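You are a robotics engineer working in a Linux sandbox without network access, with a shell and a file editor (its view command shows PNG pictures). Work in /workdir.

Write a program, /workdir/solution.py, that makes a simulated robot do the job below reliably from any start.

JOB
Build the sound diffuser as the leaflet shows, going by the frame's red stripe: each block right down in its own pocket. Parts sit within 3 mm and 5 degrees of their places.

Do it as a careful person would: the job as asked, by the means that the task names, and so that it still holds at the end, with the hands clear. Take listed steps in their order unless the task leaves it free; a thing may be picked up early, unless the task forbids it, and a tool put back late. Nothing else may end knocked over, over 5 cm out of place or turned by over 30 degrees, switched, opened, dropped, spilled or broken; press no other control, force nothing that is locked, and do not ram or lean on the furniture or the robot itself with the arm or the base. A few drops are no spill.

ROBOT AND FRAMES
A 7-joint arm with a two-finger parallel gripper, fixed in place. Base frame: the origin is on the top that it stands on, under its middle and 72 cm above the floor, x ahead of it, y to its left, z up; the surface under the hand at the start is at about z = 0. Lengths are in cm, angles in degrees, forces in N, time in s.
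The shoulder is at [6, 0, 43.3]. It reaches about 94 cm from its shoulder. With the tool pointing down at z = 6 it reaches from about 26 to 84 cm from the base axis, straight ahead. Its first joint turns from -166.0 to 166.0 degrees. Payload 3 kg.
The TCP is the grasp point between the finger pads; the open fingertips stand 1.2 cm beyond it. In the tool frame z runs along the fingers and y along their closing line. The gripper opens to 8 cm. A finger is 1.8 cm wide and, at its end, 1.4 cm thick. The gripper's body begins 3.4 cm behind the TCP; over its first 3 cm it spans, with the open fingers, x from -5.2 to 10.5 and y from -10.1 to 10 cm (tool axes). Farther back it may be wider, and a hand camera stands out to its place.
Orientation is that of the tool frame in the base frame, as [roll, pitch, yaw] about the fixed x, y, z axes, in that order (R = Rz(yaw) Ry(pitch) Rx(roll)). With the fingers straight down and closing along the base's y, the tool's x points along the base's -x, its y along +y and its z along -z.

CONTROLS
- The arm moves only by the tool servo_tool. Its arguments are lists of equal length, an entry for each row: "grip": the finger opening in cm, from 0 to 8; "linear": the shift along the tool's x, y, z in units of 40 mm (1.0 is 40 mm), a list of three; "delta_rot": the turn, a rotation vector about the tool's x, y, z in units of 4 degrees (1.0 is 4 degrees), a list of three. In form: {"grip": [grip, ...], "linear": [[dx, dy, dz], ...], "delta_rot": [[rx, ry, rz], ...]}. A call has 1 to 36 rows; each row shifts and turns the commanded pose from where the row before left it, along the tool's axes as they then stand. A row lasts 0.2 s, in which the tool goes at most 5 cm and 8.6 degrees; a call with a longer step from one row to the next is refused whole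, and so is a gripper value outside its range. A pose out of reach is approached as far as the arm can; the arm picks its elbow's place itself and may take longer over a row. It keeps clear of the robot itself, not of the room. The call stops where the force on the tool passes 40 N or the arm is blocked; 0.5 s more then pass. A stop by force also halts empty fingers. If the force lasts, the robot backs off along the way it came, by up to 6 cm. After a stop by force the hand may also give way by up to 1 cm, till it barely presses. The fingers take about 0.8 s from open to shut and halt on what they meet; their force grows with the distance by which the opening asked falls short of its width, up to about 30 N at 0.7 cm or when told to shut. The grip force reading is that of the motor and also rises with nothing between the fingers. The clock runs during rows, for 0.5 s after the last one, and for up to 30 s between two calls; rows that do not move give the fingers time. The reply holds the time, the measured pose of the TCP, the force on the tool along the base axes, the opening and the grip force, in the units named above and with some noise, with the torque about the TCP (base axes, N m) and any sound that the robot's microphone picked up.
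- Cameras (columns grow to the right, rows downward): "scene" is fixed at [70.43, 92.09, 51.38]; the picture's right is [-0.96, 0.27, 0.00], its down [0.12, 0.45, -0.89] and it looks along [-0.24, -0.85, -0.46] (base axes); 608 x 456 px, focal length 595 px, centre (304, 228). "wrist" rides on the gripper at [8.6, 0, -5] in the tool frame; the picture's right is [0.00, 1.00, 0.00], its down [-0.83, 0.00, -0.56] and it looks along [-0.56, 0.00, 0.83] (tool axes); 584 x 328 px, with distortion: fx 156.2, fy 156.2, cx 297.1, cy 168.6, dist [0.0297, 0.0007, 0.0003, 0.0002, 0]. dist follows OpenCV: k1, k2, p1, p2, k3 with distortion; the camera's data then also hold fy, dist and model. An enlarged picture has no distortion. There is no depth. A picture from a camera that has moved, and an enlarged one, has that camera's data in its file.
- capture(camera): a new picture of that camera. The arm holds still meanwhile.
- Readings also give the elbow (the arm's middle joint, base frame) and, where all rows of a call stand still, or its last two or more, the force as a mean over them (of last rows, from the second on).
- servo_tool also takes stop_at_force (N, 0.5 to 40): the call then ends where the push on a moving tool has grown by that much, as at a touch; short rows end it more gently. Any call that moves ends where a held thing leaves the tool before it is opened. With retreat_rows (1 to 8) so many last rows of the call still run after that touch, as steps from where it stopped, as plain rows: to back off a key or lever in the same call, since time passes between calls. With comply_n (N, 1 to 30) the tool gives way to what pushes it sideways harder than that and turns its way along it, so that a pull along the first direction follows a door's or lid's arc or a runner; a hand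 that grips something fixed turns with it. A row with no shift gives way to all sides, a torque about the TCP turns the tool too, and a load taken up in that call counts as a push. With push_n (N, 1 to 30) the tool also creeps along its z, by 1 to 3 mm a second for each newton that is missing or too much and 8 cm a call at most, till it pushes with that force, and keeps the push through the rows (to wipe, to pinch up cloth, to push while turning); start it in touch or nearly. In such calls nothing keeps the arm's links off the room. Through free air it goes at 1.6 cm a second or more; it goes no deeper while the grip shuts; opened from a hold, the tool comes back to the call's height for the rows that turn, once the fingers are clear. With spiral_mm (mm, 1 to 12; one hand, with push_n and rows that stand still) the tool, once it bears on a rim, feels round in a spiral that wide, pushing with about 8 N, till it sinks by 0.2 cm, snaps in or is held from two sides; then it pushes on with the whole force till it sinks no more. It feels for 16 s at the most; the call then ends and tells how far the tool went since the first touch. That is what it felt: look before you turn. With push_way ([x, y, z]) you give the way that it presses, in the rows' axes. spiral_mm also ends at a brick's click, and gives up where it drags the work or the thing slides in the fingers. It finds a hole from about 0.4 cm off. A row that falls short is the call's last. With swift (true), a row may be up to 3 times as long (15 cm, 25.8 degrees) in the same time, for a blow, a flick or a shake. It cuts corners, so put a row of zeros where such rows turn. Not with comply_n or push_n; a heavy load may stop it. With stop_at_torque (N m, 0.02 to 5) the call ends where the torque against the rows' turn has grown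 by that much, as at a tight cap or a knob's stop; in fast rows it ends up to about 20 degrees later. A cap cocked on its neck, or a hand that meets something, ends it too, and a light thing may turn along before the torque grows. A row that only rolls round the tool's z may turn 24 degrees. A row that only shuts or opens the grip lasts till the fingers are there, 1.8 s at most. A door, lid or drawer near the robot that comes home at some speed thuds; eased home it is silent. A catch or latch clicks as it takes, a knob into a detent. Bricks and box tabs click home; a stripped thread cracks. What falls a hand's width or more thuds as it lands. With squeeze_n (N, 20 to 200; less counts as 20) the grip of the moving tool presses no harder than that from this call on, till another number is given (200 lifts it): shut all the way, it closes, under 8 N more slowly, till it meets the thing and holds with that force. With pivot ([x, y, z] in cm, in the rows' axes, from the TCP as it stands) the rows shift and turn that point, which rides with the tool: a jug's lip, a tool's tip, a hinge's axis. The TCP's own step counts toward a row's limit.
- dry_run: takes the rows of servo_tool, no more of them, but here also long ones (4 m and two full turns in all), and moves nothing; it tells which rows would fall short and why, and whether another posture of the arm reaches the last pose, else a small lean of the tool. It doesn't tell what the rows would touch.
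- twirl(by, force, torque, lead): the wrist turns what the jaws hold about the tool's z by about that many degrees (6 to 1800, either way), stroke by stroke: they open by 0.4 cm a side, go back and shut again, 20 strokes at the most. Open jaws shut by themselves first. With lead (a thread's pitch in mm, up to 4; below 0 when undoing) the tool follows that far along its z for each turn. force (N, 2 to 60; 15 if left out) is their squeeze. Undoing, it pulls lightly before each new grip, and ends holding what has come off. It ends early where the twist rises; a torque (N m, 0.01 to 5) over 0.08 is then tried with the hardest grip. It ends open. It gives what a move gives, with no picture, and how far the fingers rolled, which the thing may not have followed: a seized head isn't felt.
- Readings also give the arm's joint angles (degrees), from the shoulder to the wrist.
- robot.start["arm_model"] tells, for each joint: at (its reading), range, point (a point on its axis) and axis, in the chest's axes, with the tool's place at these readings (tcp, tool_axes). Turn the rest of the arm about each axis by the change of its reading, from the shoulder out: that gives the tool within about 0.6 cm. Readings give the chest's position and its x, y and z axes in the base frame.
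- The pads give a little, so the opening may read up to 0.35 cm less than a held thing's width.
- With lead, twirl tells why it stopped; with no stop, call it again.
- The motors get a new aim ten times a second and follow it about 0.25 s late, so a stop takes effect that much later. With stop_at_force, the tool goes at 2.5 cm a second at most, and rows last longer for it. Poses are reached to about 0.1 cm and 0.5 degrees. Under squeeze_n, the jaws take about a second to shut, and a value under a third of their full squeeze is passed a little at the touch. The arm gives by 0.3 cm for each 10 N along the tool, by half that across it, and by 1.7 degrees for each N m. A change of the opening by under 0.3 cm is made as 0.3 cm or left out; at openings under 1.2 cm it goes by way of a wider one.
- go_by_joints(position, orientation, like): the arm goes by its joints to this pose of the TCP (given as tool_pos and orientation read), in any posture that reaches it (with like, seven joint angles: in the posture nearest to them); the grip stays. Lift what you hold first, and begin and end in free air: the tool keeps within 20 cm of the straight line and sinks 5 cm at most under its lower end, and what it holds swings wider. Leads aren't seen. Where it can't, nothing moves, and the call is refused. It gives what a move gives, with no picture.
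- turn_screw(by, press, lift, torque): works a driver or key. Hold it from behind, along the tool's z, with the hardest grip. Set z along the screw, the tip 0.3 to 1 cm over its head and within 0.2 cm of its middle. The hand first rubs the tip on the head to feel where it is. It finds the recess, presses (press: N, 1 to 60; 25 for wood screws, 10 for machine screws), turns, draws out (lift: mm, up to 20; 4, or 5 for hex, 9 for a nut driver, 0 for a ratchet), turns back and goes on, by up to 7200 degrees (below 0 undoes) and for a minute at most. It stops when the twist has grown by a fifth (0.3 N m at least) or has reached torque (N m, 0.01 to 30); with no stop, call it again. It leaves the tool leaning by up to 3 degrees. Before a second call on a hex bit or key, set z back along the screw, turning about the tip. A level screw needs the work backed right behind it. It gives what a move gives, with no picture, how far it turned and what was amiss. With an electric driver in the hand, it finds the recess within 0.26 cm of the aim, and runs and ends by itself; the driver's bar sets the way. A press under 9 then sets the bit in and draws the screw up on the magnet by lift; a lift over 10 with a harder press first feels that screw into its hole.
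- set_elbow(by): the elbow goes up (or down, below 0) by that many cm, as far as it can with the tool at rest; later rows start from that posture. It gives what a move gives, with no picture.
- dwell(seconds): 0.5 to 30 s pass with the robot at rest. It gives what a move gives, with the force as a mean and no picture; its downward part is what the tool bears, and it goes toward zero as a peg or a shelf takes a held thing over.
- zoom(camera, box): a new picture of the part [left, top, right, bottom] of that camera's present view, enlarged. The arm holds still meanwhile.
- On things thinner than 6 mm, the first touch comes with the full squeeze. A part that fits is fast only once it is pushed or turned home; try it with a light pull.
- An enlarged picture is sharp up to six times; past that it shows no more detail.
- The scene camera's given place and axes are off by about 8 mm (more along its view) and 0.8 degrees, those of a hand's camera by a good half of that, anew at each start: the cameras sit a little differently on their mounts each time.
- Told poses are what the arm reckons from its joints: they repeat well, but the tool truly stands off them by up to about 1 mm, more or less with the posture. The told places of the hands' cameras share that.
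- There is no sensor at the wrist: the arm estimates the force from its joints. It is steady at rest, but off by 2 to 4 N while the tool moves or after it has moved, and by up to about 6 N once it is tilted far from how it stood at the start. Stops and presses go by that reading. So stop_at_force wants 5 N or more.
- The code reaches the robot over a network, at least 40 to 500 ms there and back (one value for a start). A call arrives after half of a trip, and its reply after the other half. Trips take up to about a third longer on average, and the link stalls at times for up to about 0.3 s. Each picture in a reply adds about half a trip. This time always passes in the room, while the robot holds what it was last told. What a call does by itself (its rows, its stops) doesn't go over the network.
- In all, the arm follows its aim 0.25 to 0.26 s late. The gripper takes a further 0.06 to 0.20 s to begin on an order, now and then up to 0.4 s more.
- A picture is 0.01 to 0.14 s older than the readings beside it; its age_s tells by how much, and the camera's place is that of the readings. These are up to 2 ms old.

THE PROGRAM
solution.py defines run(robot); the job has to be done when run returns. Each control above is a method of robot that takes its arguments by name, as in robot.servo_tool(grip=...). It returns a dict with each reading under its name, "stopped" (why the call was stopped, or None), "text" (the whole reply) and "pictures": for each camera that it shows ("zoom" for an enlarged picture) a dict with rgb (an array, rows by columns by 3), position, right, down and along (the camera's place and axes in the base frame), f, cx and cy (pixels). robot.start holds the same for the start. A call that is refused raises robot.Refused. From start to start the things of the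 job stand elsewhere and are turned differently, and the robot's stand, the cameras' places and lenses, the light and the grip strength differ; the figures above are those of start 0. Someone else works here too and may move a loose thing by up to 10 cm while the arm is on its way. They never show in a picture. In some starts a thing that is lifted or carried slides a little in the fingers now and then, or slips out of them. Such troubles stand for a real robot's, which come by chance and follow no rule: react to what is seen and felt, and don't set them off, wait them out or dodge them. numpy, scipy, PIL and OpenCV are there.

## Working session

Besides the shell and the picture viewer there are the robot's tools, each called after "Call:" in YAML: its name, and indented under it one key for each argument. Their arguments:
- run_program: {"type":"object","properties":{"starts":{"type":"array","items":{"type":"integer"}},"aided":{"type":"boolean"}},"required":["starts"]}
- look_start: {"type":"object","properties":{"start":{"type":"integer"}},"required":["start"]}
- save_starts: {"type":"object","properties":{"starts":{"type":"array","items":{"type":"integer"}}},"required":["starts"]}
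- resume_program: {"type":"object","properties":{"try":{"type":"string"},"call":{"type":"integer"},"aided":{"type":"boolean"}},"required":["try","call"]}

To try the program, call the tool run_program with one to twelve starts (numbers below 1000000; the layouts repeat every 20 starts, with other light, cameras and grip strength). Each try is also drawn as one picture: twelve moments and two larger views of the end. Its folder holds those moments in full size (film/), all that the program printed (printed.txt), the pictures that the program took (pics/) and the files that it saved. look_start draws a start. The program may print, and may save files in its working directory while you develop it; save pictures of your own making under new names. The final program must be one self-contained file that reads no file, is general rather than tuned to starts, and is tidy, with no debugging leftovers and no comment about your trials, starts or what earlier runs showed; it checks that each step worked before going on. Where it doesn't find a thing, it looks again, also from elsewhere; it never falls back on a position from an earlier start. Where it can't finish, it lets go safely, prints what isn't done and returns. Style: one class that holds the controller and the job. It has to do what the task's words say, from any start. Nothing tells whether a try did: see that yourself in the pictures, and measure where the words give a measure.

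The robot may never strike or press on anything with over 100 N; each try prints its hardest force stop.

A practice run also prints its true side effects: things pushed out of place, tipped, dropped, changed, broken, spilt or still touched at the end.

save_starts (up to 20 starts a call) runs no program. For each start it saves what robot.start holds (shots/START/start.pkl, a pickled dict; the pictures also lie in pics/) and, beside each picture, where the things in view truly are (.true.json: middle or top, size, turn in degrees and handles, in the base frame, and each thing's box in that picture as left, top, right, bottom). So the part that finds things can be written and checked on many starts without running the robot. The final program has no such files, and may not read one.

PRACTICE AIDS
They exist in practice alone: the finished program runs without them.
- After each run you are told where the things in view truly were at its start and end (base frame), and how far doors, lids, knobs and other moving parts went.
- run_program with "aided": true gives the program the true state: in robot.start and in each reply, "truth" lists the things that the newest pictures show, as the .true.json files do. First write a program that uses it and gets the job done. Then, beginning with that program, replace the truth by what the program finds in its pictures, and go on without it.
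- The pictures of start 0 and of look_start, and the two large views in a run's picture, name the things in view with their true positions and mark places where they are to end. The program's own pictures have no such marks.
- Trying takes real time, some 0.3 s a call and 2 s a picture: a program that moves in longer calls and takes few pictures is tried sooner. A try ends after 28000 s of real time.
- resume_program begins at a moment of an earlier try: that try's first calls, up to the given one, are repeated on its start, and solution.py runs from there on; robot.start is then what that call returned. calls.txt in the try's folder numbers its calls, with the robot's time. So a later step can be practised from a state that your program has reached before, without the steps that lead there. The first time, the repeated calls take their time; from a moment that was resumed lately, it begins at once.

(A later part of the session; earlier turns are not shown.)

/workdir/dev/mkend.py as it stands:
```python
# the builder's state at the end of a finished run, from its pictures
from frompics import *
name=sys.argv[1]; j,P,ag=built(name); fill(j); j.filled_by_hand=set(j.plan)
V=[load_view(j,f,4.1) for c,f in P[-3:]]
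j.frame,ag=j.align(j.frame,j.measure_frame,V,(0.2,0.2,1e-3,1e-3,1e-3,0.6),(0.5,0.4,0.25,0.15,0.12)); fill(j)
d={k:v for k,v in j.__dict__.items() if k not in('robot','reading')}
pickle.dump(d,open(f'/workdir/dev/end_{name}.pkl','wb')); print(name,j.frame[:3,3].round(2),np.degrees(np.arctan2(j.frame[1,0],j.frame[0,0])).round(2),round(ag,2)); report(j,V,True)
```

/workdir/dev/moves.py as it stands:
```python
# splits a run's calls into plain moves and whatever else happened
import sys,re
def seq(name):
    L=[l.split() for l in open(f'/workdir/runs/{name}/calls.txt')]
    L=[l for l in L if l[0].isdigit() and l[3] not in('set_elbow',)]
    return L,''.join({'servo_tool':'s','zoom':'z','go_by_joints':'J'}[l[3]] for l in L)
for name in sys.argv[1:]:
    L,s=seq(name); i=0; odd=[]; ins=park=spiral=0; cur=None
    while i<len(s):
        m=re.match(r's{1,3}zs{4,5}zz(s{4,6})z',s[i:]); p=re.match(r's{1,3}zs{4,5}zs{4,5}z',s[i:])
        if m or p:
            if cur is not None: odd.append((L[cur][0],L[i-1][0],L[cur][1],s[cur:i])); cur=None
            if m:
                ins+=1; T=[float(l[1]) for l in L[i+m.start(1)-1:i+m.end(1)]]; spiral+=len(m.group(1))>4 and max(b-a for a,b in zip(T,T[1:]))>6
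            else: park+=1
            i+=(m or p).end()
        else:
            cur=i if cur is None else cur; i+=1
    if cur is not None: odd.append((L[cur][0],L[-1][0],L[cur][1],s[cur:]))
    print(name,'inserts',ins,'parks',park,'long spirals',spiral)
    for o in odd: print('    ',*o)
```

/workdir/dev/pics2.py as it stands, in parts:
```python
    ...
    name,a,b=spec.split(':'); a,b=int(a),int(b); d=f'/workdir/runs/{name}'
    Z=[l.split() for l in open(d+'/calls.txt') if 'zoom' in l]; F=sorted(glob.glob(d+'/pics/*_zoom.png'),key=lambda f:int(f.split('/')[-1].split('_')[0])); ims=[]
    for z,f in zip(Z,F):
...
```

View /workdir/dev/tilesA.png

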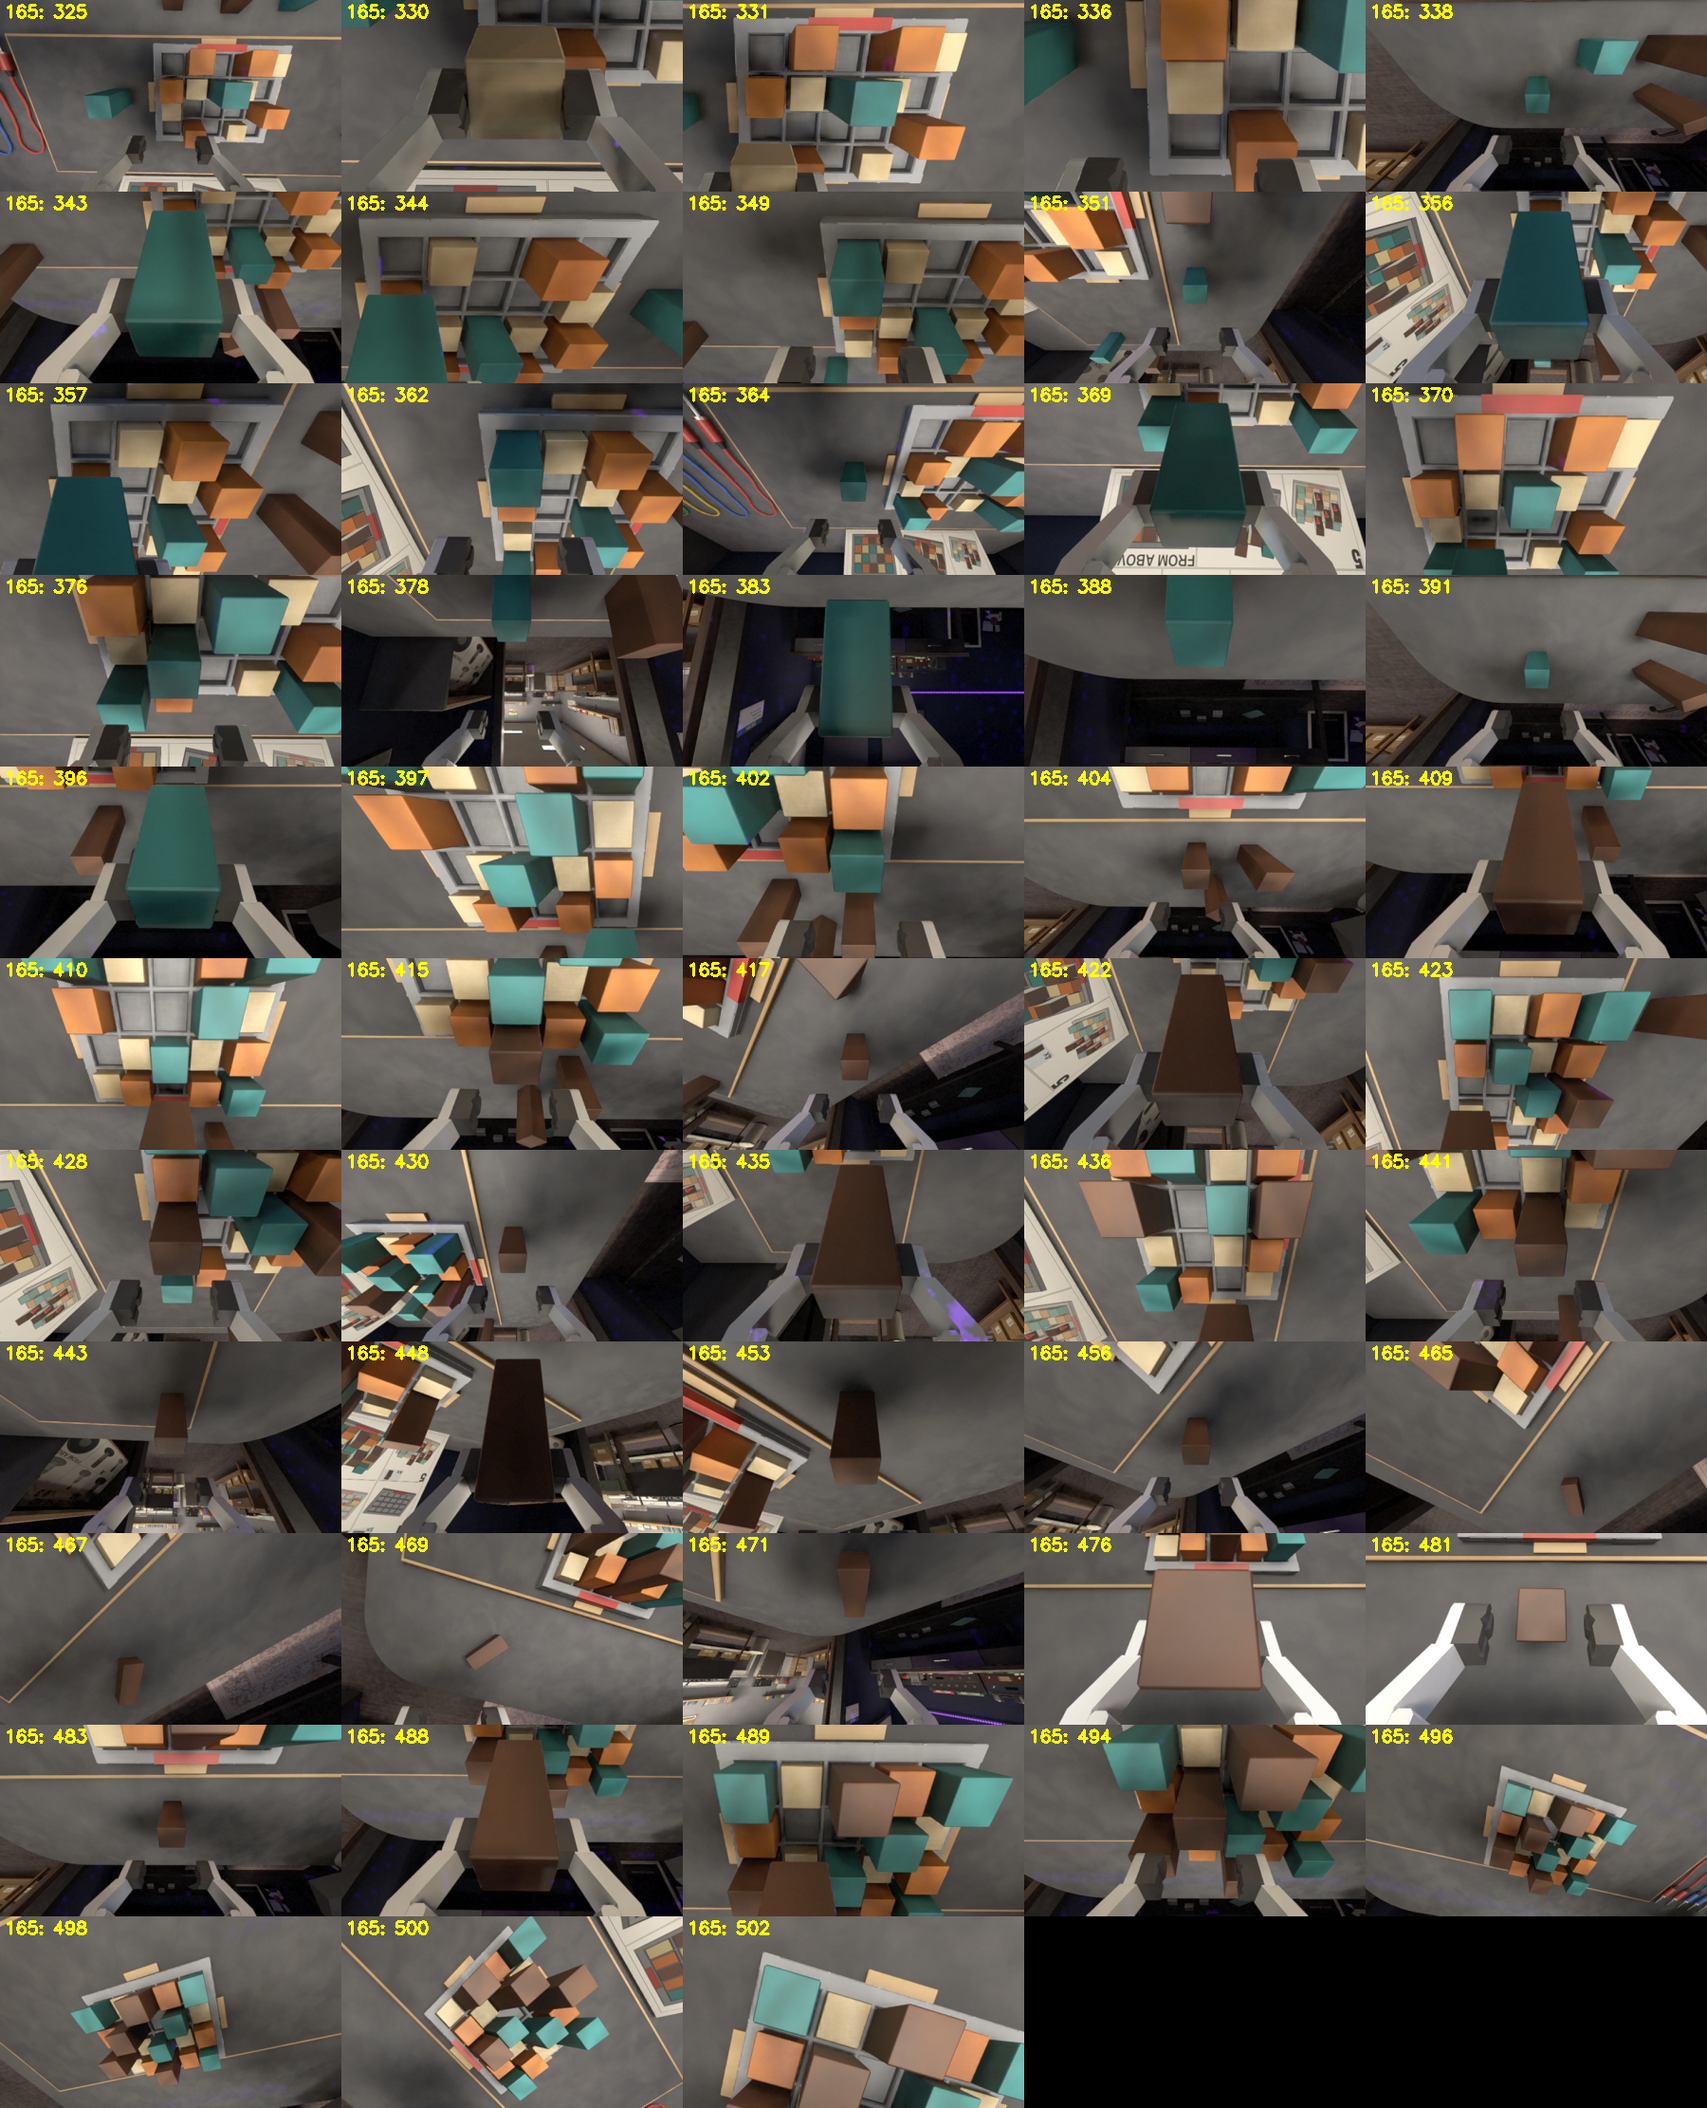

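Call:
run_program:
  starts: [170,171,172,173,174,175,176,177,178,179]

```text
start 170: the program ran to its end; ended at 905 s after 398 calls; force stops 0; side effects: none; picture: runs/037_start170/film.png
truly, at the start (base frame, cm): teal diffuser block middle [79.3, 22.5, 4.5], turned -140.0 degrees; cream diffuser block middle [44.3, -3.0, 2.5], turned -133.0 degrees; brown diffuser block middle [69.7, 32.1, 5.5], turned -137.0 degrees; orange diffuser block middle [79.3, 32.1, 3.5], turned -130.0 degrees; teal diffuser block middle [69.7, 41.7, 4.5], turned -134.0 degrees; orange diffuser block middle [34.6, -3.0, 3.5], turned -138.0 degrees; brown diffuser block middle [39.5, -7.8, 5.5], turned -131.0 degrees; teal diffuser block middle [44.3, 6.6, 4.5], turned -135.0 degrees; cream diffuser block middle [34.6, 6.6, 2.5], turned -139.0 degrees; brown diffuser block middle [74.5, 46.5, 5.5], turned -132.0 degrees; cream diffuser block middle [74.5, 36.9, 2.5], turned -136.0 degrees; teal diffuser block middle [49.1, 1.8, 4.5], turned -140.0 degrees; cream diffuser block middle [39.5, 11.5, 2.5], turned -133.0 degrees; orange diffuser block middle [28.2, 3.6, 3.5], turned -66.0 degrees; cream diffuser block middle [74.5, 27.3, 2.5], turned -130.0 degrees; orange diffuser block middle [64.9, 36.9, 3.5], turned -134.0 degrees
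truly, at the end (base frame, cm): teal diffuser block middle [55.4, 20.8, 5.4], turned -135.0 degrees; cream diffuser block middle [58.3, 29.2, 3.4], turned -135.0 degrees; brown diffuser block middle [52.6, 23.6, 6.4], turned -135.0 degrees; orange diffuser block middle [55.5, 26.5, 4.4], turned -135.0 degrees; teal diffuser block middle [66.7, 20.8, 5.4], turned -45.0 degrees; orange diffuser block middle [63.9, 23.6, 4.4], turned -135.0 degrees; brown diffuser block middle [61.1, 15.2, 6.4], turned -135.0 degrees; teal diffuser block middle [55.5, 15.2, 5.4], turned -135.0 degrees; cream diffuser block middle [64.0, 18.0, 3.4], turned -136.0 degrees; brown diffuser block middle [61.1, 26.4, 6.4], turned 135.0 degrees; cream diffuser block middle [52.6, 12.3, 3.4], turned 135.0 degrees; teal diffuser block middle [55.4, 9.4, 5.4], turned -135.0 degrees; cream diffuser block middle [58.3, 23.7, 3.4], turned -135.0 degrees; orange diffuser block middle [49.8, 15.1, 4.4], turned -45.0 degrees; cream diffuser block middle [52.6, 18.0, 3.4], turned -136.0 degrees; orange diffuser block middle [49.9, 20.8, 4.4], turned -135.0 degrees
The diffuser is built.

start 171: the program ran to its end; ended at 895 s after 399 calls; force stops 0; side effects: none; picture: runs/037_start171/film.png
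truly, at the start (base frame, cm): teal diffuser block middle [79.3, 22.5, 4.5], turned -140.0 degrees; cream diffuser block middle [44.3, -3.0, 2.5], turned -133.0 degrees; brown diffuser block middle [69.7, 32.1, 5.5], turned -137.0 degrees; orange diffuser block middle [79.3, 32.1, 3.5], turned -130.0 degrees; teal diffuser block middle [69.7, 41.7, 4.5], turned -134.0 degrees; orange diffuser block middle [34.6, -3.0, 3.5], turned -138.0 degrees; brown diffuser block middle [41.1, -9.0, 5.5], turned 98.0 degrees; teal diffuser block middle [44.3, 6.6, 4.5], turned -135.0 degrees; cream diffuser block middle [34.6, 6.6, 2.5], turned -139.0 degrees; brown diffuser block middle [74.5, 46.5, 5.5], turned -132.0 degrees; cream diffuser block middle [74.5, 36.9, 2.5], turned -136.0 degrees; teal diffuser block middle [49.1, 1.8, 4.5], turned -140.0 degrees; cream diffuser block middle [39.5, 11.5, 2.5], turned -133.0 degrees; orange diffuser block middle [29.8, 1.8, 3.5], turned -137.0 degrees; cream diffuser block middle [74.5, 27.3, 2.5], turned -130.0 degrees; orange diffuser block middle [64.9, 36.9, 3.5], turned -134.0 degrees
truly, at the end (base frame, cm): teal diffuser block middle [55.6, 9.5, 5.4], turned -135.0 degrees; cream diffuser block middle [64.0, 18.1, 3.4], turned -135.0 degrees; brown diffuser block middle [61.2, 26.6, 6.4], turned -135.0 degrees; orange diffuser block middle [55.5, 26.5, 4.4], turned -135.0 degrees; teal diffuser block middle [55.6, 21.0, 5.4], turned -135.0 degrees; orange diffuser block middle [64.0, 23.9, 4.4], turned -135.0 degrees; brown diffuser block middle [52.7, 23.7, 6.4], turned 136.0 degrees; teal diffuser block middle [66.9, 21.0, 5.4], turned -135.0 degrees; cream diffuser block middle [52.7, 18.1, 3.4], turned -135.0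 degrees; brown diffuser block middle [61.2, 21.0, 6.4], turned -45.0 degrees; cream diffuser block middle [52.8, 12.4, 3.4], turned 135.0 degrees; teal diffuser block middle [55.6, 15.2, 5.4], turned -134.0 degrees; cream diffuser block middle [58.4, 23.8, 3.4], turned -134.0 degrees; orange diffuser block middle [49.9, 15.2, 4.4], turned -135.0 degrees; cream diffuser block middle [58.4, 29.4, 3.4], turned -45.0 degrees; orange diffuser block middle [49.9, 20.8, 4.4], turned -135.0 degrees
The diffuser is built.

start 172: the program ran to its end; ended at 1218 s after 509 calls; force stops 0; side effects: none; picture: runs/037_start172/film.png
truly, at the start (base frame, cm): teal diffuser block middle [79.3, 22.5, 4.5], turned -140.0 degrees; cream diffuser block middle [44.3, -3.0, 2.5], turned -133.0 degrees; brown diffuser block middle [69.7, 32.1, 5.5], turned -137.0 degrees; orange diffuser block middle [79.3, 32.1, 3.5], turned -130.0 degrees; teal diffuser block middle [69.7, 41.7, 4.5], turned -134.0 degrees; orange diffuser block middle [34.6, -3.0, 3.5], turned -138.0 degrees; brown diffuser block middle [37.1, -12.8, 5.5], turned -100.0 degrees; teal diffuser block middle [44.3, 6.6, 4.5], turned -135.0 degrees; cream diffuser block middle [34.6, 6.6, 2.5], turned -139.0 degrees; brown diffuser block middle [74.5, 46.5, 5.5], turned -132.0 degrees; cream diffuser block middle [74.5, 36.9, 2.5], turned -136.0 degrees; teal diffuser block middle [49.1, 1.8, 4.5], turned -140.0 degrees; cream diffuser block middle [39.5, 11.5, 2.5], turned -133.0 degrees; orange diffuser block middle [29.8, 1.8, 3.5], turned -137.0 degrees; cream diffuser block middle [74.5, 27.3, 2.5], turned -130.0 degrees; orange diffuser block middle [64.9, 36.9, 3.5], turned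 -134.0 degrees
truly, at the end (base frame, cm): teal diffuser block middle [66.7, 20.8, 5.4], turned 135.0 degrees; cream diffuser block middle [63.9, 18.0, 3.4], turned -135.0 degrees; brown diffuser block middle [52.7, 23.6, 6.4], turned -135.0 degrees; orange diffuser block middle [49.9, 20.7, 4.4], turned -45.0 degrees; teal diffuser block middle [55.5, 20.7, 5.4], turned -135.0 degrees; orange diffuser block middle [55.5, 26.4, 4.4], turned -135.0 degrees; brown diffuser block middle [61.1, 20.7, 6.4], turned -45.0 degrees; teal diffuser block middle [55.6, 9.4, 5.4], turned -135.0 degrees; cream diffuser block middle [52.6, 17.9, 3.4], turned -135.0 degrees; brown diffuser block middle [61.1, 15.1, 6.4], turned 135.0 degrees; cream diffuser block middle [52.7, 12.2, 3.4], turned 135.0 degrees; teal diffuser block middle [55.5, 15.1, 5.4], turned -135.0 degrees; cream diffuser block middle [58.3, 23.6, 3.4], turned -135.0 degrees; orange diffuser block middle [49.8, 15.0, 4.4], turned -135.0 degrees; cream diffuser block middle [58.2, 29.2, 3.4], turned -45.0 degrees; orange diffuser block middle [64.0, 23.6, 4.4], turned -135.0 degrees
The diffuser is built.

start 173: the program ran to its end; ended at 841 s after 407 calls; force stops 0; side effects: none; picture: runs/037_start173/film.png
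truly, at the start (base frame, cm): teal diffuser block middle [79.3, 22.5, 4.5], turned -140.0 degrees; cream diffuser block middle [44.3, -3.0, 2.5], turned -133.0 degrees; brown diffuser block middle [69.7, 32.1, 5.5], turned -137.0 degrees; orange diffuser block middle [79.3, 32.1, 3.5], turned -130.0 degrees; teal diffuser block middle [69.7, 41.7, 4.5], turned -134.0 degrees; orange diffuser block middle [34.6, -3.0, 3.5], turned -138.0 degrees; brown diffuser block middle [38.3, -12.4, 5.5], turned -143.0 degrees; teal diffuser block middle [44.3, 6.6, 4.5], turned -135.0 degrees; cream diffuser block middle [34.6, 6.6, 2.5], turned -139.0 degrees; brown diffuser block middle [74.5, 46.5, 5.5], turned -132.0 degrees; cream diffuser block middle [74.5, 36.9, 2.5], turned -136.0 degrees; teal diffuser block middle [49.1, 1.8, 4.5], turned -140.0 degrees; cream diffuser block middle [39.5, 11.5, 2.5], turned -133.0 degrees; orange diffuser block middle [29.8, 1.8, 3.5], turned -137.0 degrees; cream diffuser block middle [74.5, 27.3, 2.5], turned -130.0 degrees; orange diffuser block middle [64.9, 36.9, 3.5], turned -134.0 degrees
truly, at the end (base frame, cm): teal diffuser block middle [66.8, 20.8, 5.4], turned -135.0 degrees; cream diffuser block middle [63.9, 18.0, 3.4], turned -135.0 degrees; brown diffuser block middle [52.7, 23.6, 6.4], turned -135.0 degrees; orange diffuser block middle [55.4, 26.4, 4.4], turned -135.0 degrees; teal diffuser block middle [55.4, 20.8, 5.4], turned -135.0 degrees; orange diffuser block middle [63.9, 23.7, 4.4], turned -135.0 degrees; brown diffuser block middle [61.1, 15.2, 6.4], turned -135.0 degrees; teal diffuser block middle [55.4, 9.4, 5.4], turned -135.0 degrees; cream diffuser block middle [52.6, 17.9, 3.4], turned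 -135.0 degrees; brown diffuser block middle [61.0, 20.8, 6.4], turned -135.0 degrees; cream diffuser block middle [52.6, 12.3, 3.4], turned 135.0 degrees; teal diffuser block middle [55.4, 15.2, 5.4], turned -135.0 degrees; cream diffuser block middle [58.3, 23.6, 3.4], turned -135.0 degrees; orange diffuser block middle [49.8, 15.1, 4.4], turned -135.0 degrees; cream diffuser block middle [58.3, 29.3, 3.4], turned -45.0 degrees; orange diffuser block middle [49.8, 20.8, 4.4], turned -135.0 degrees
The diffuser is built.

start 174: the program ran to its end; ended at 1185 s after 553 calls; force stops 0; side effects: none; picture: runs/037_start174/film.png
truly, at the start (base frame, cm): teal diffuser block middle [79.3, 22.5, 4.5], turned -140.0 degrees; cream diffuser block middle [44.3, -3.0, 2.5], turned -133.0 degrees; brown diffuser block middle [69.7, 32.1, 5.5], turned -137.0 degrees; orange diffuser block middle [79.3, 32.1, 3.5], turned -130.0 degrees; teal diffuser block middle [69.7, 41.7, 4.5], turned -134.0 degrees; orange diffuser block middle [34.6, -3.0, 3.5], turned -138.0 degrees; brown diffuser block middle [38.6, -9.3, 5.5], turned 126.0 degrees; teal diffuser block middle [44.3, 6.6, 4.5], turned -135.0 degrees; cream diffuser block middle [34.6, 6.6, 2.5], turned -139.0 degrees; brown diffuser block middle [74.5, 46.5, 5.5], turned -132.0 degrees; cream diffuser block middle [74.5, 36.9, 2.5], turned -136.0 degrees; teal diffuser block middle [49.1, 1.8, 4.5], turned -140.0 degrees; cream diffuser block middle [39.5, 11.5, 2.5], turned -133.0 degrees; orange diffuser block middle [29.8, 1.8, 3.5], turned -137.0 degrees; cream diffuser block middle [74.5, 27.3, 2.5], turned -130.0 degrees; orange diffuser block middle [64.9, 36.9, 3.5],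 turned -134.0 degrees
truly, at the end (base frame, cm): teal diffuser block middle [55.5, 15.1, 5.4], turned 135.0 degrees; cream diffuser block middle [64.0, 18.0, 3.4], turned -135.0 degrees; brown diffuser block middle [61.1, 15.2, 6.4], turned 135.0 degrees; orange diffuser block middle [55.4, 26.4, 4.4], turned -135.0 degrees; teal diffuser block middle [55.4, 20.8, 5.4], turned -135.0 degrees; orange diffuser block middle [63.9, 23.6, 4.4], turned -135.0 degrees; brown diffuser block middle [61.0, 20.8, 6.4], turned 135.0 degrees; teal diffuser block middle [55.5, 9.4, 5.4], turned -135.0 degrees; cream diffuser block middle [52.6, 17.9, 3.4], turned -135.0 degrees; brown diffuser block middle [61.1, 26.4, 6.4], turned -135.0 degrees; cream diffuser block middle [52.6, 12.3, 3.4], turned 135.0 degrees; teal diffuser block middle [66.8, 20.8, 5.4], turned -45.0 degrees; cream diffuser block middle [58.2, 23.6, 3.4], turned -135.0 degrees; orange diffuser block middle [49.7, 15.1, 4.4], turned -135.0 degrees; cream diffuser block middle [58.3, 29.2, 3.4], turned -45.0 degrees; orange diffuser block middle [49.8, 20.8, 4.4], turned -135.0 degrees
The diffuser is built.

start 175: the program ran to its end; ended at 992 s after 438 calls; force stops 0; side effects: none; picture: runs/037_start175/film.png
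truly, at the start (base frame, cm): teal diffuser block middle [75.8, 19.0, 4.5], turned -140.0 degrees; cream diffuser block middle [40.7, -6.5, 2.5], turned -133.0 degrees; brown diffuser block middle [66.2, 27.4, 5.5], turned 81.0 degrees; orange diffuser block middle [75.8, 28.6, 3.5], turned -130.0 degrees; teal diffuser block middle [66.2, 38.2, 4.5], turned -134.0 degrees; orange diffuser block middle [31.1, -6.5, 3.5], turned -138.0 degrees; brown diffuser block middle [36.1, -16.3, 5.5], turned -135.0 degrees; teal diffuser block middle [40.7, 3.1, 4.5], turned -135.0 degrees; cream diffuser block middle [31.1, 3.1, 2.5], turned -139.0 degrees; brown diffuser block middle [71.0, 43.0, 5.5], turned -132.0 degrees; cream diffuser block middle [71.0, 33.4, 2.5], turned -136.0 degrees; teal diffuser block middle [45.5, -1.7, 4.5], turned -140.0 degrees; cream diffuser block middle [35.9, 7.9, 2.5], turned -133.0 degrees; orange diffuser block middle [26.3, -1.7, 3.5], turned -137.0 degrees; cream diffuser block middle [71.0, 23.8, 2.5], turned -130.0 degrees; orange diffuser block middle [61.4, 33.4, 3.5], turned -134.0 degrees
truly, at the end (base frame, cm): teal diffuser block middle [51.9, 6.0, 5.4], turned -135.0 degrees; cream diffuser block middle [49.1, 14.4, 3.4], turned -135.0 degrees; brown diffuser block middle [57.6, 11.6, 6.4], turned 45.0 degrees; orange diffuser block middle [60.4, 20.0, 4.4], turned -135.0 degrees; teal diffuser block middle [51.9, 11.6, 5.4], turned 135.0 degrees; orange diffuser block middle [46.3, 11.7, 4.4], turned -136.0 degrees; brown diffuser block middle [57.6, 22.9, 6.4], turned -45.0 degrees; teal diffuser block middle [52.0, 17.3, 5.4], turned -135.0 degrees; cream diffuser block middle [49.1, 8.8, 3.4], turned -135.0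 degrees; brown diffuser block middle [49.1, 20.1, 6.4], turned -136.0 degrees; cream diffuser block middle [54.8, 25.8, 3.4], turned -135.0 degrees; teal diffuser block middle [43.5, 14.4, 5.4], turned 135.0 degrees; cream diffuser block middle [60.4, 14.4, 3.4], turned -135.0 degrees; orange diffuser block middle [52.0, 22.9, 4.4], turned -135.0 degrees; cream diffuser block middle [54.8, 20.1, 3.4], turned -135.0 degrees; orange diffuser block middle [46.3, 17.3, 4.4], turned -135.0 degrees
The diffuser is built.

start 176: the program ran to its end; ended at 1032 s after 411 calls; force stops 0; side effects: none; picture: runs/037_start176/film.png
truly, at the start (base frame, cm): teal diffuser block middle [79.3, 22.5, 4.5], turned -140.0 degrees; cream diffuser block middle [44.3, -3.0, 2.5], turned -133.0 degrees; brown diffuser block middle [69.7, 32.1, 5.5], turned -137.0 degrees; orange diffuser block middle [79.3, 32.1, 3.5], turned -130.0 degrees; teal diffuser block middle [69.7, 41.7, 4.5], turned -134.0 degrees; orange diffuser block middle [34.6, -3.0, 3.5], turned -138.0 degrees; brown diffuser block middle [39.7, -14.7, 5.5], turned -126.0 degrees; teal diffuser block middle [44.3, 6.6, 4.5], turned -135.0 degrees; cream diffuser block middle [34.6, 6.6, 2.5], turned -139.0 degrees; brown diffuser block middle [74.5, 46.5, 5.5], turned -132.0 degrees; cream diffuser block middle [74.5, 36.9, 2.5], turned -136.0 degrees; teal diffuser block middle [49.1, 1.8, 4.5], turned -140.0 degrees; cream diffuser block middle [39.5, 11.5, 2.5], turned -133.0 degrees; orange diffuser block middle [29.8, 1.8, 3.5], turned -137.0 degrees; cream diffuser block middle [74.5, 27.3, 2.5], turned -130.0 degrees; orange diffuser block middle [64.9, 36.9, 3.5], turned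 -134.0 degrees
truly, at the end (base frame, cm): teal diffuser block middle [55.2, 9.5, 5.4], turned -135.0 degrees; cream diffuser block middle [58.2, 29.3, 3.4], turned -135.0 degrees; brown diffuser block middle [52.6, 23.6, 6.4], turned -135.0 degrees; orange diffuser block middle [55.4, 26.4, 4.4], turned -136.0 degrees; teal diffuser block middle [55.4, 20.8, 5.4], turned -135.0 degrees; orange diffuser block middle [63.8, 23.7, 4.4], turned -135.0 degrees; brown diffuser block middle [61.0, 20.8, 6.4], turned -46.0 degrees; teal diffuser block middle [66.7, 20.8, 5.4], turned -135.0 degrees; cream diffuser block middle [52.5, 18.0, 3.4], turned -135.0 degrees; brown diffuser block middle [61.0, 15.2, 6.4], turned -45.0 degrees; cream diffuser block middle [52.5, 12.3, 3.4], turned 135.0 degrees; teal diffuser block middle [55.3, 15.2, 5.4], turned -135.0 degrees; cream diffuser block middle [63.8, 18.0, 3.4], turned -135.0 degrees; orange diffuser block middle [49.6, 15.2, 4.4], turned -135.0 degrees; cream diffuser block middle [58.2, 23.6, 3.4], turned -134.0 degrees; orange diffuser block middle [49.7, 20.8, 4.4], turned -135.0 degrees
The diffuser is built.

start 177: the program ran to its end; ended at 846 s after 397 calls; force stops 0; side effects: none; picture: runs/037_start177/film.png
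truly, at the start (base frame, cm): teal diffuser block middle [79.3, 22.5, 4.5], turned -140.0 degrees; cream diffuser block middle [44.3, -3.0, 2.5], turned -133.0 degrees; brown diffuser block middle [69.7, 32.1, 5.5], turned -137.0 degrees; orange diffuser block middle [79.3, 32.1, 3.5], turned -130.0 degrees; teal diffuser block middle [70.5, 42.9, 4.5], turned -169.0 degrees; orange diffuser block middle [34.6, -3.0, 3.5], turned -138.0 degrees; brown diffuser block middle [39.5, -7.8, 5.5], turned -131.0 degrees; teal diffuser block middle [44.3, 6.6, 4.5], turned -135.0 degrees; cream diffuser block middle [34.6, 6.6, 2.5], turned -139.0 degrees; brown diffuser block middle [74.5, 46.5, 5.5], turned -132.0 degrees; cream diffuser block middle [74.5, 36.9, 2.5], turned -136.0 degrees; teal diffuser block middle [49.1, 1.8, 4.5], turned -140.0 degrees; cream diffuser block middle [39.5, 11.5, 2.5], turned -133.0 degrees; orange diffuser block middle [29.8, 1.8, 3.5], turned -137.0 degrees; cream diffuser block middle [76.2, 26.9, 2.5], turned -55.0 degrees; orange diffuser block middle [64.9, 36.9, 3.5], turned -134.0 degrees
truly, at the end (base frame, cm): teal diffuser block middle [66.7, 20.9, 5.4], turned 135.0 degrees; cream diffuser block middle [63.9, 18.1, 3.4], turned -135.0 degrees; brown diffuser block middle [52.6, 23.7, 6.4], turned -135.0 degrees; orange diffuser block middle [55.5, 26.6, 4.4], turned -135.0 degrees; teal diffuser block middle [55.4, 20.9, 5.4], turned -135.0 degrees; orange diffuser block middle [64.0, 23.8, 4.4], turned -135.0 degrees; brown diffuser block middle [61.2, 15.3, 6.4], turned -135.0 degrees; teal diffuser block middle [55.5, 15.3, 5.4], turned -135.0 degrees; cream diffuser block middle [52.6, 18.1, 3.4], turned -135.0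 degrees; brown diffuser block middle [61.1, 20.9, 6.4], turned 135.0 degrees; cream diffuser block middle [52.7, 12.4, 3.4], turned 135.0 degrees; teal diffuser block middle [55.5, 9.6, 5.4], turned -135.0 degrees; cream diffuser block middle [58.3, 23.7, 3.4], turned -135.0 degrees; orange diffuser block middle [49.8, 15.2, 4.4], turned -135.0 degrees; cream diffuser block middle [58.3, 29.4, 3.4], turned -45.0 degrees; orange diffuser block middle [49.8, 20.9, 4.4], turned -135.0 degrees
The diffuser is built.

start 178: the program ran to its end; ended at 1125 s after 467 calls; force stops 0; side effects: none; picture: runs/037_start178/film.png
truly, at the start (base frame, cm): teal diffuser block middle [79.3, 22.5, 4.5], turned -140.0 degrees; cream diffuser block middle [44.3, -3.0, 2.5], turned -133.0 degrees; brown diffuser block middle [69.7, 32.1, 5.5], turned -137.0 degrees; orange diffuser block middle [79.3, 32.1, 3.5], turned -130.0 degrees; teal diffuser block middle [70.1, 42.9, 4.5], turned 91.0 degrees; orange diffuser block middle [34.6, -3.0, 3.5], turned -138.0 degrees; brown diffuser block middle [33.5, -23.0, 2.2], turned 145.0 degrees; teal diffuser block middle [44.3, 6.6, 4.5], turned -135.0 degrees; cream diffuser block middle [34.6, 6.6, 2.5], turned -139.0 degrees; brown diffuser block middle [74.5, 46.5, 5.5], turned -132.0 degrees; cream diffuser block middle [74.5, 36.9, 2.5], turned -136.0 degrees; teal diffuser block middle [51.6, -0.3, 4.5], turned -61.0 degrees; cream diffuser block middle [39.5, 11.5, 2.5], turned -133.0 degrees; orange diffuser block middle [29.8, 1.8, 3.5], turned -137.0 degrees; cream diffuser block middle [74.5, 27.3, 2.5], turned -130.0 degrees; orange diffuser block middle [64.9, 36.9, 3.5], turned -134.0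 degrees
truly, at the end (base frame, cm): teal diffuser block middle [55.4, 20.9, 5.4], turned -134.0 degrees; cream diffuser block middle [64.0, 18.2, 3.4], turned -134.0 degrees; brown diffuser block middle [61.1, 26.6, 6.4], turned -135.0 degrees; orange diffuser block middle [55.4, 26.5, 4.4], turned -134.0 degrees; teal diffuser block middle [55.6, 9.5, 5.4], turned 46.0 degrees; orange diffuser block middle [63.8, 23.8, 4.4], turned -134.0 degrees; brown diffuser block middle [61.1, 21.0, 6.4], turned 136.0 degrees; teal diffuser block middle [55.5, 15.3, 5.4], turned -134.0 degrees; cream diffuser block middle [52.7, 18.0, 3.4], turned -135.0 degrees; brown diffuser block middle [61.1, 15.3, 6.4], turned -134.0 degrees; cream diffuser block middle [52.7, 12.4, 3.4], turned 136.0 degrees; teal diffuser block middle [66.8, 21.0, 5.4], turned -44.0 degrees; cream diffuser block middle [58.2, 23.7, 3.4], turned -134.0 degrees; orange diffuser block middle [49.8, 15.2, 4.4], turned -134.0 degrees; cream diffuser block middle [58.1, 29.4, 3.4], turned -134.0 degrees; orange diffuser block middle [49.8, 20.8, 4.4], turned -134.0 degrees
The diffuser is built.

start 179: the program ran to its end; ended at 836 s after 408 calls; force stops 0; side effects: none; picture: runs/037_start179/film.png
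truly, at the start (base frame, cm): teal diffuser block middle [79.3, 22.5, 4.5], turned -140.0 degrees; cream diffuser block middle [44.3, -3.0, 2.5], turned -133.0 degrees; brown diffuser block middle [69.7, 32.1, 5.5], turned -137.0 degrees; orange diffuser block middle [79.3, 32.1, 3.5], turned -130.0 degrees; teal diffuser block middle [69.7, 41.7, 4.5], turned -134.0 degrees; orange diffuser block middle [34.6, -3.0, 3.5], turned -138.0 degrees; brown diffuser block middle [37.4, -11.0, 5.5], turned -82.0 degrees; teal diffuser block middle [44.3, 6.6, 4.5], turned -135.0 degrees; cream diffuser block middle [34.6, 6.6, 2.5], turned -139.0 degrees; brown diffuser block middle [74.5, 46.5, 5.5], turned -132.0 degrees; cream diffuser block middle [74.5, 36.9, 2.5], turned -136.0 degrees; teal diffuser block middle [49.1, 1.8, 4.5], turned -140.0 degrees; cream diffuser block middle [39.5, 11.5, 2.5], turned -133.0 degrees; orange diffuser block middle [29.8, 1.8, 3.5], turned -137.0 degrees; cream diffuser block middle [74.5, 27.3, 2.5], turned -130.0 degrees; orange diffuser block middle [64.9, 36.9, 3.5], turned -134.0 degrees
truly, at the end (base frame, cm): teal diffuser block middle [66.9, 20.8, 5.4], turned 135.0 degrees; cream diffuser block middle [64.0, 18.0, 3.4], turned -135.0 degrees; brown diffuser block middle [52.7, 23.6, 6.4], turned -135.0 degrees; orange diffuser block middle [55.5, 26.4, 4.4], turned -135.0 degrees; teal diffuser block middle [55.6, 20.7, 5.4], turned -135.0 degrees; orange diffuser block middle [64.0, 23.7, 4.4], turned -135.0 degrees; brown diffuser block middle [61.2, 26.4, 6.4], turned -45.0 degrees; teal diffuser block middle [55.5, 9.4, 5.4], turned -135.0 degrees; cream diffuser block middle [52.7, 17.9, 3.4], turned -135.0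 degrees; brown diffuser block middle [61.2, 20.7, 6.4], turned -135.0 degrees; cream diffuser block middle [52.7, 12.3, 3.4], turned 135.0 degrees; teal diffuser block middle [55.6, 15.1, 5.4], turned -135.0 degrees; cream diffuser block middle [58.4, 23.6, 3.4], turned -135.0 degrees; orange diffuser block middle [49.9, 15.1, 4.4], turned -135.0 degrees; cream diffuser block middle [58.4, 29.2, 3.4], turned -45.0 degrees; orange diffuser block middle [49.9, 20.7, 4.4], turned -135.0 degrees
The diffuser is built.
```

```bash
cd /workdir/dev; python moves.py $(cd ../runs; ls -d 037_*); for n in $(cd ../runs; ls -d 037_*); do python mkend.py $n 2>&1 | tail -5; done; md5sum ../solution.py ../runs/037_start170/solution.py
python - <<'E'
import cv2,glob,numpy as np
rows=[]
for d in sorted(glob.glob('/workdir/runs/037_*')):
    F=sorted(glob.glob(d+'/pics/*_zoom.png'),key=lambda f:int(f.split('/')[-1].split('_')[0]))
    ims=[]
    for f in F[-2:]:
        im=cv2.imread(f); h,w=im.shape[:2]; im=np.uint8(255*(im/255)**.8); im=im[:, w//2-int(h*.6):w//2+int(h*.6)]; im=cv2.resize(im,(450,375),interpolation=cv2.INTER_AREA); cv2.putText(im,d[-3:],(4,20),0,.7,(0,255,255),2); ims.append(im)
    rows.append(np.hstack(ims))
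cv2.imwrite('/workdir/dev/ends037.png',np.vstack([np.hstack(rows[i:i+2]) for i in range(0,10,2)]))
E
```

```text
037_start170 inserts 19 parks 8 long spirals 0
     1 44 7.2 szzszzszszszszszszszszszszszszsszszszsz
     393 398 896.4 szszsz
037_start171 inserts 19 parks 8 long spirals 0
     1 42 6.9 szzszzszszszszszszszszszszszszszszszsz
     394 399 886.8 szszsz
037_start172 inserts 19 parks 10 long spirals 0
     1 56 6.5 szzszzszszszszszszszszszszszszszszszszszssssssszszsz
     196 208 477.1 szsssssszszsz
     235 263 569.3 szssssssszszszszssssszszsz
     291 304 707.2 szssssssszszsz
     423 437 1019.5 szssssssszszsz
     503 509 1207.4 szszsz
037_start173 inserts 19 parks 8 long spirals 0
     1 41 6.3 szzszzszszszszszszszszszszszszszszszsz
     339 346 706.8 szszszsz
     401 407 832.2 szszsz
037_start174 inserts 19 parks 11 long spirals 0
     1 42 5.7 szzszzszszszszszszszszszszszszszszszsz
     93 103 195.2 szszsJszsz
     129 142 275.6 szssssssszszsz
     155 159 330.4 szsz
     224 237 477.6 szssssssszszsz
     251 266 534.0 szssssssszszsz
     319 334 675.3 szssssssszszsz
     363 380 769.7 szszszssssssszszsz
     420 423 907.3 szsz
     437 452 944.5 szssssssszszsz
     466 469 1015.1 szsz
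     548 553 1177.7 szszsz
037_start175 inserts 19 parks 8 long spirals 0
     1 44 6.4 szzszzszszszszszszszszszszszszszszszsz
     71 84 162.4 szssssssszszsz
     123 147 292.0 sszszszszszssssssszszsz
     432 438 982.9 szszsz
037_start176 inserts 19 parks 7 long spirals 2
     1 44 7.0 szzszzszszszszszszszszszszszszszszszsz
     307 308 780.4 sJ
     390 411 984.4 szszszszszszszszszszsz
037_start177 inserts 19 parks 8 long spirals 0
     1 45 6.9 szzszzszszszszszszszszszszszszsszszszsz
     392 397 837.7 szszsz
037_start178 inserts 19 parks 9 long spirals 1
     1 61 7.5 szzszzszszszszszszszszszszszszszszszszszszszszszsz
     76 89 183.6 szssssssszszsz
     269 274 636.2 zssssz
     314 329 747.8 szssssssszszsz
     462 467 1116.1 szszsz
037_start179 inserts 19 parks 9 long spirals 0
     1 44 5.5 szzszzszszszszszszszszszszszszszszszsz
     403 408 828.1 szszsz
037_start170 [56.8  19.37  2.12] -135.01 0.99
  cream (2, 3) clear 2 score 0.70 shown 0.94 agree 0.80 [0.04 0.04 0.2 ]
037_start171 [57.03 19.71  2.15] -135.02 0.76
  cream (0, 1) clear 1 score 0.50 shown 0.50 agree -1.00 [-0.  0. -0.]
037_start172 [56.86 19.47  2.15] -134.68 0.97
037_start173 [56.81 19.3   2.12] -135.11 0.96
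037_start174 [56.9  19.35  2.13] -134.94 0.92
  cream (2, 3) clear 1 score 0.51 shown 0.50 agree -1.00 [-0.  0. -0.]
037_start175 [53.32 15.82  2.09] -135.23 0.9
037_start176 [57.1  19.47  2.01] -135.89 0.86
037_start177 [56.83 19.34  2.09] -134.89 0.89
  cream (0, 1) clear 1 score 0.54 shown 0.50 agree -1.00 [ 0. -0.  0.]
037_start178 [56.95 19.56  2.14] -134.36 0.99
037_start179 [57.   19.3   2.08] -134.78 0.96
  cream (0, 1) clear 1 score 0.50 shown 0.50 agree -1.00 [-0.  0.  0.]
  cream (2, 1) clear 1 score 0.53 shown 0.50 agree -1.00 [-0.  0.  0.]
  cream (2, 3) clear 2 score 0.51 shown 0.62 agree 0.84 [-0.03 -0.05  0.07]
  orange (3, 3) clear 1 score 0.47 shown 0.56 agree -1.00 [ 0. -0. -0.]
89095d71a1cacc70a5186899e5e3fd2c  ../solution.py
89095d71a1cacc70a5186899e5e3fd2c  ../runs/037_start170/solution.py
```

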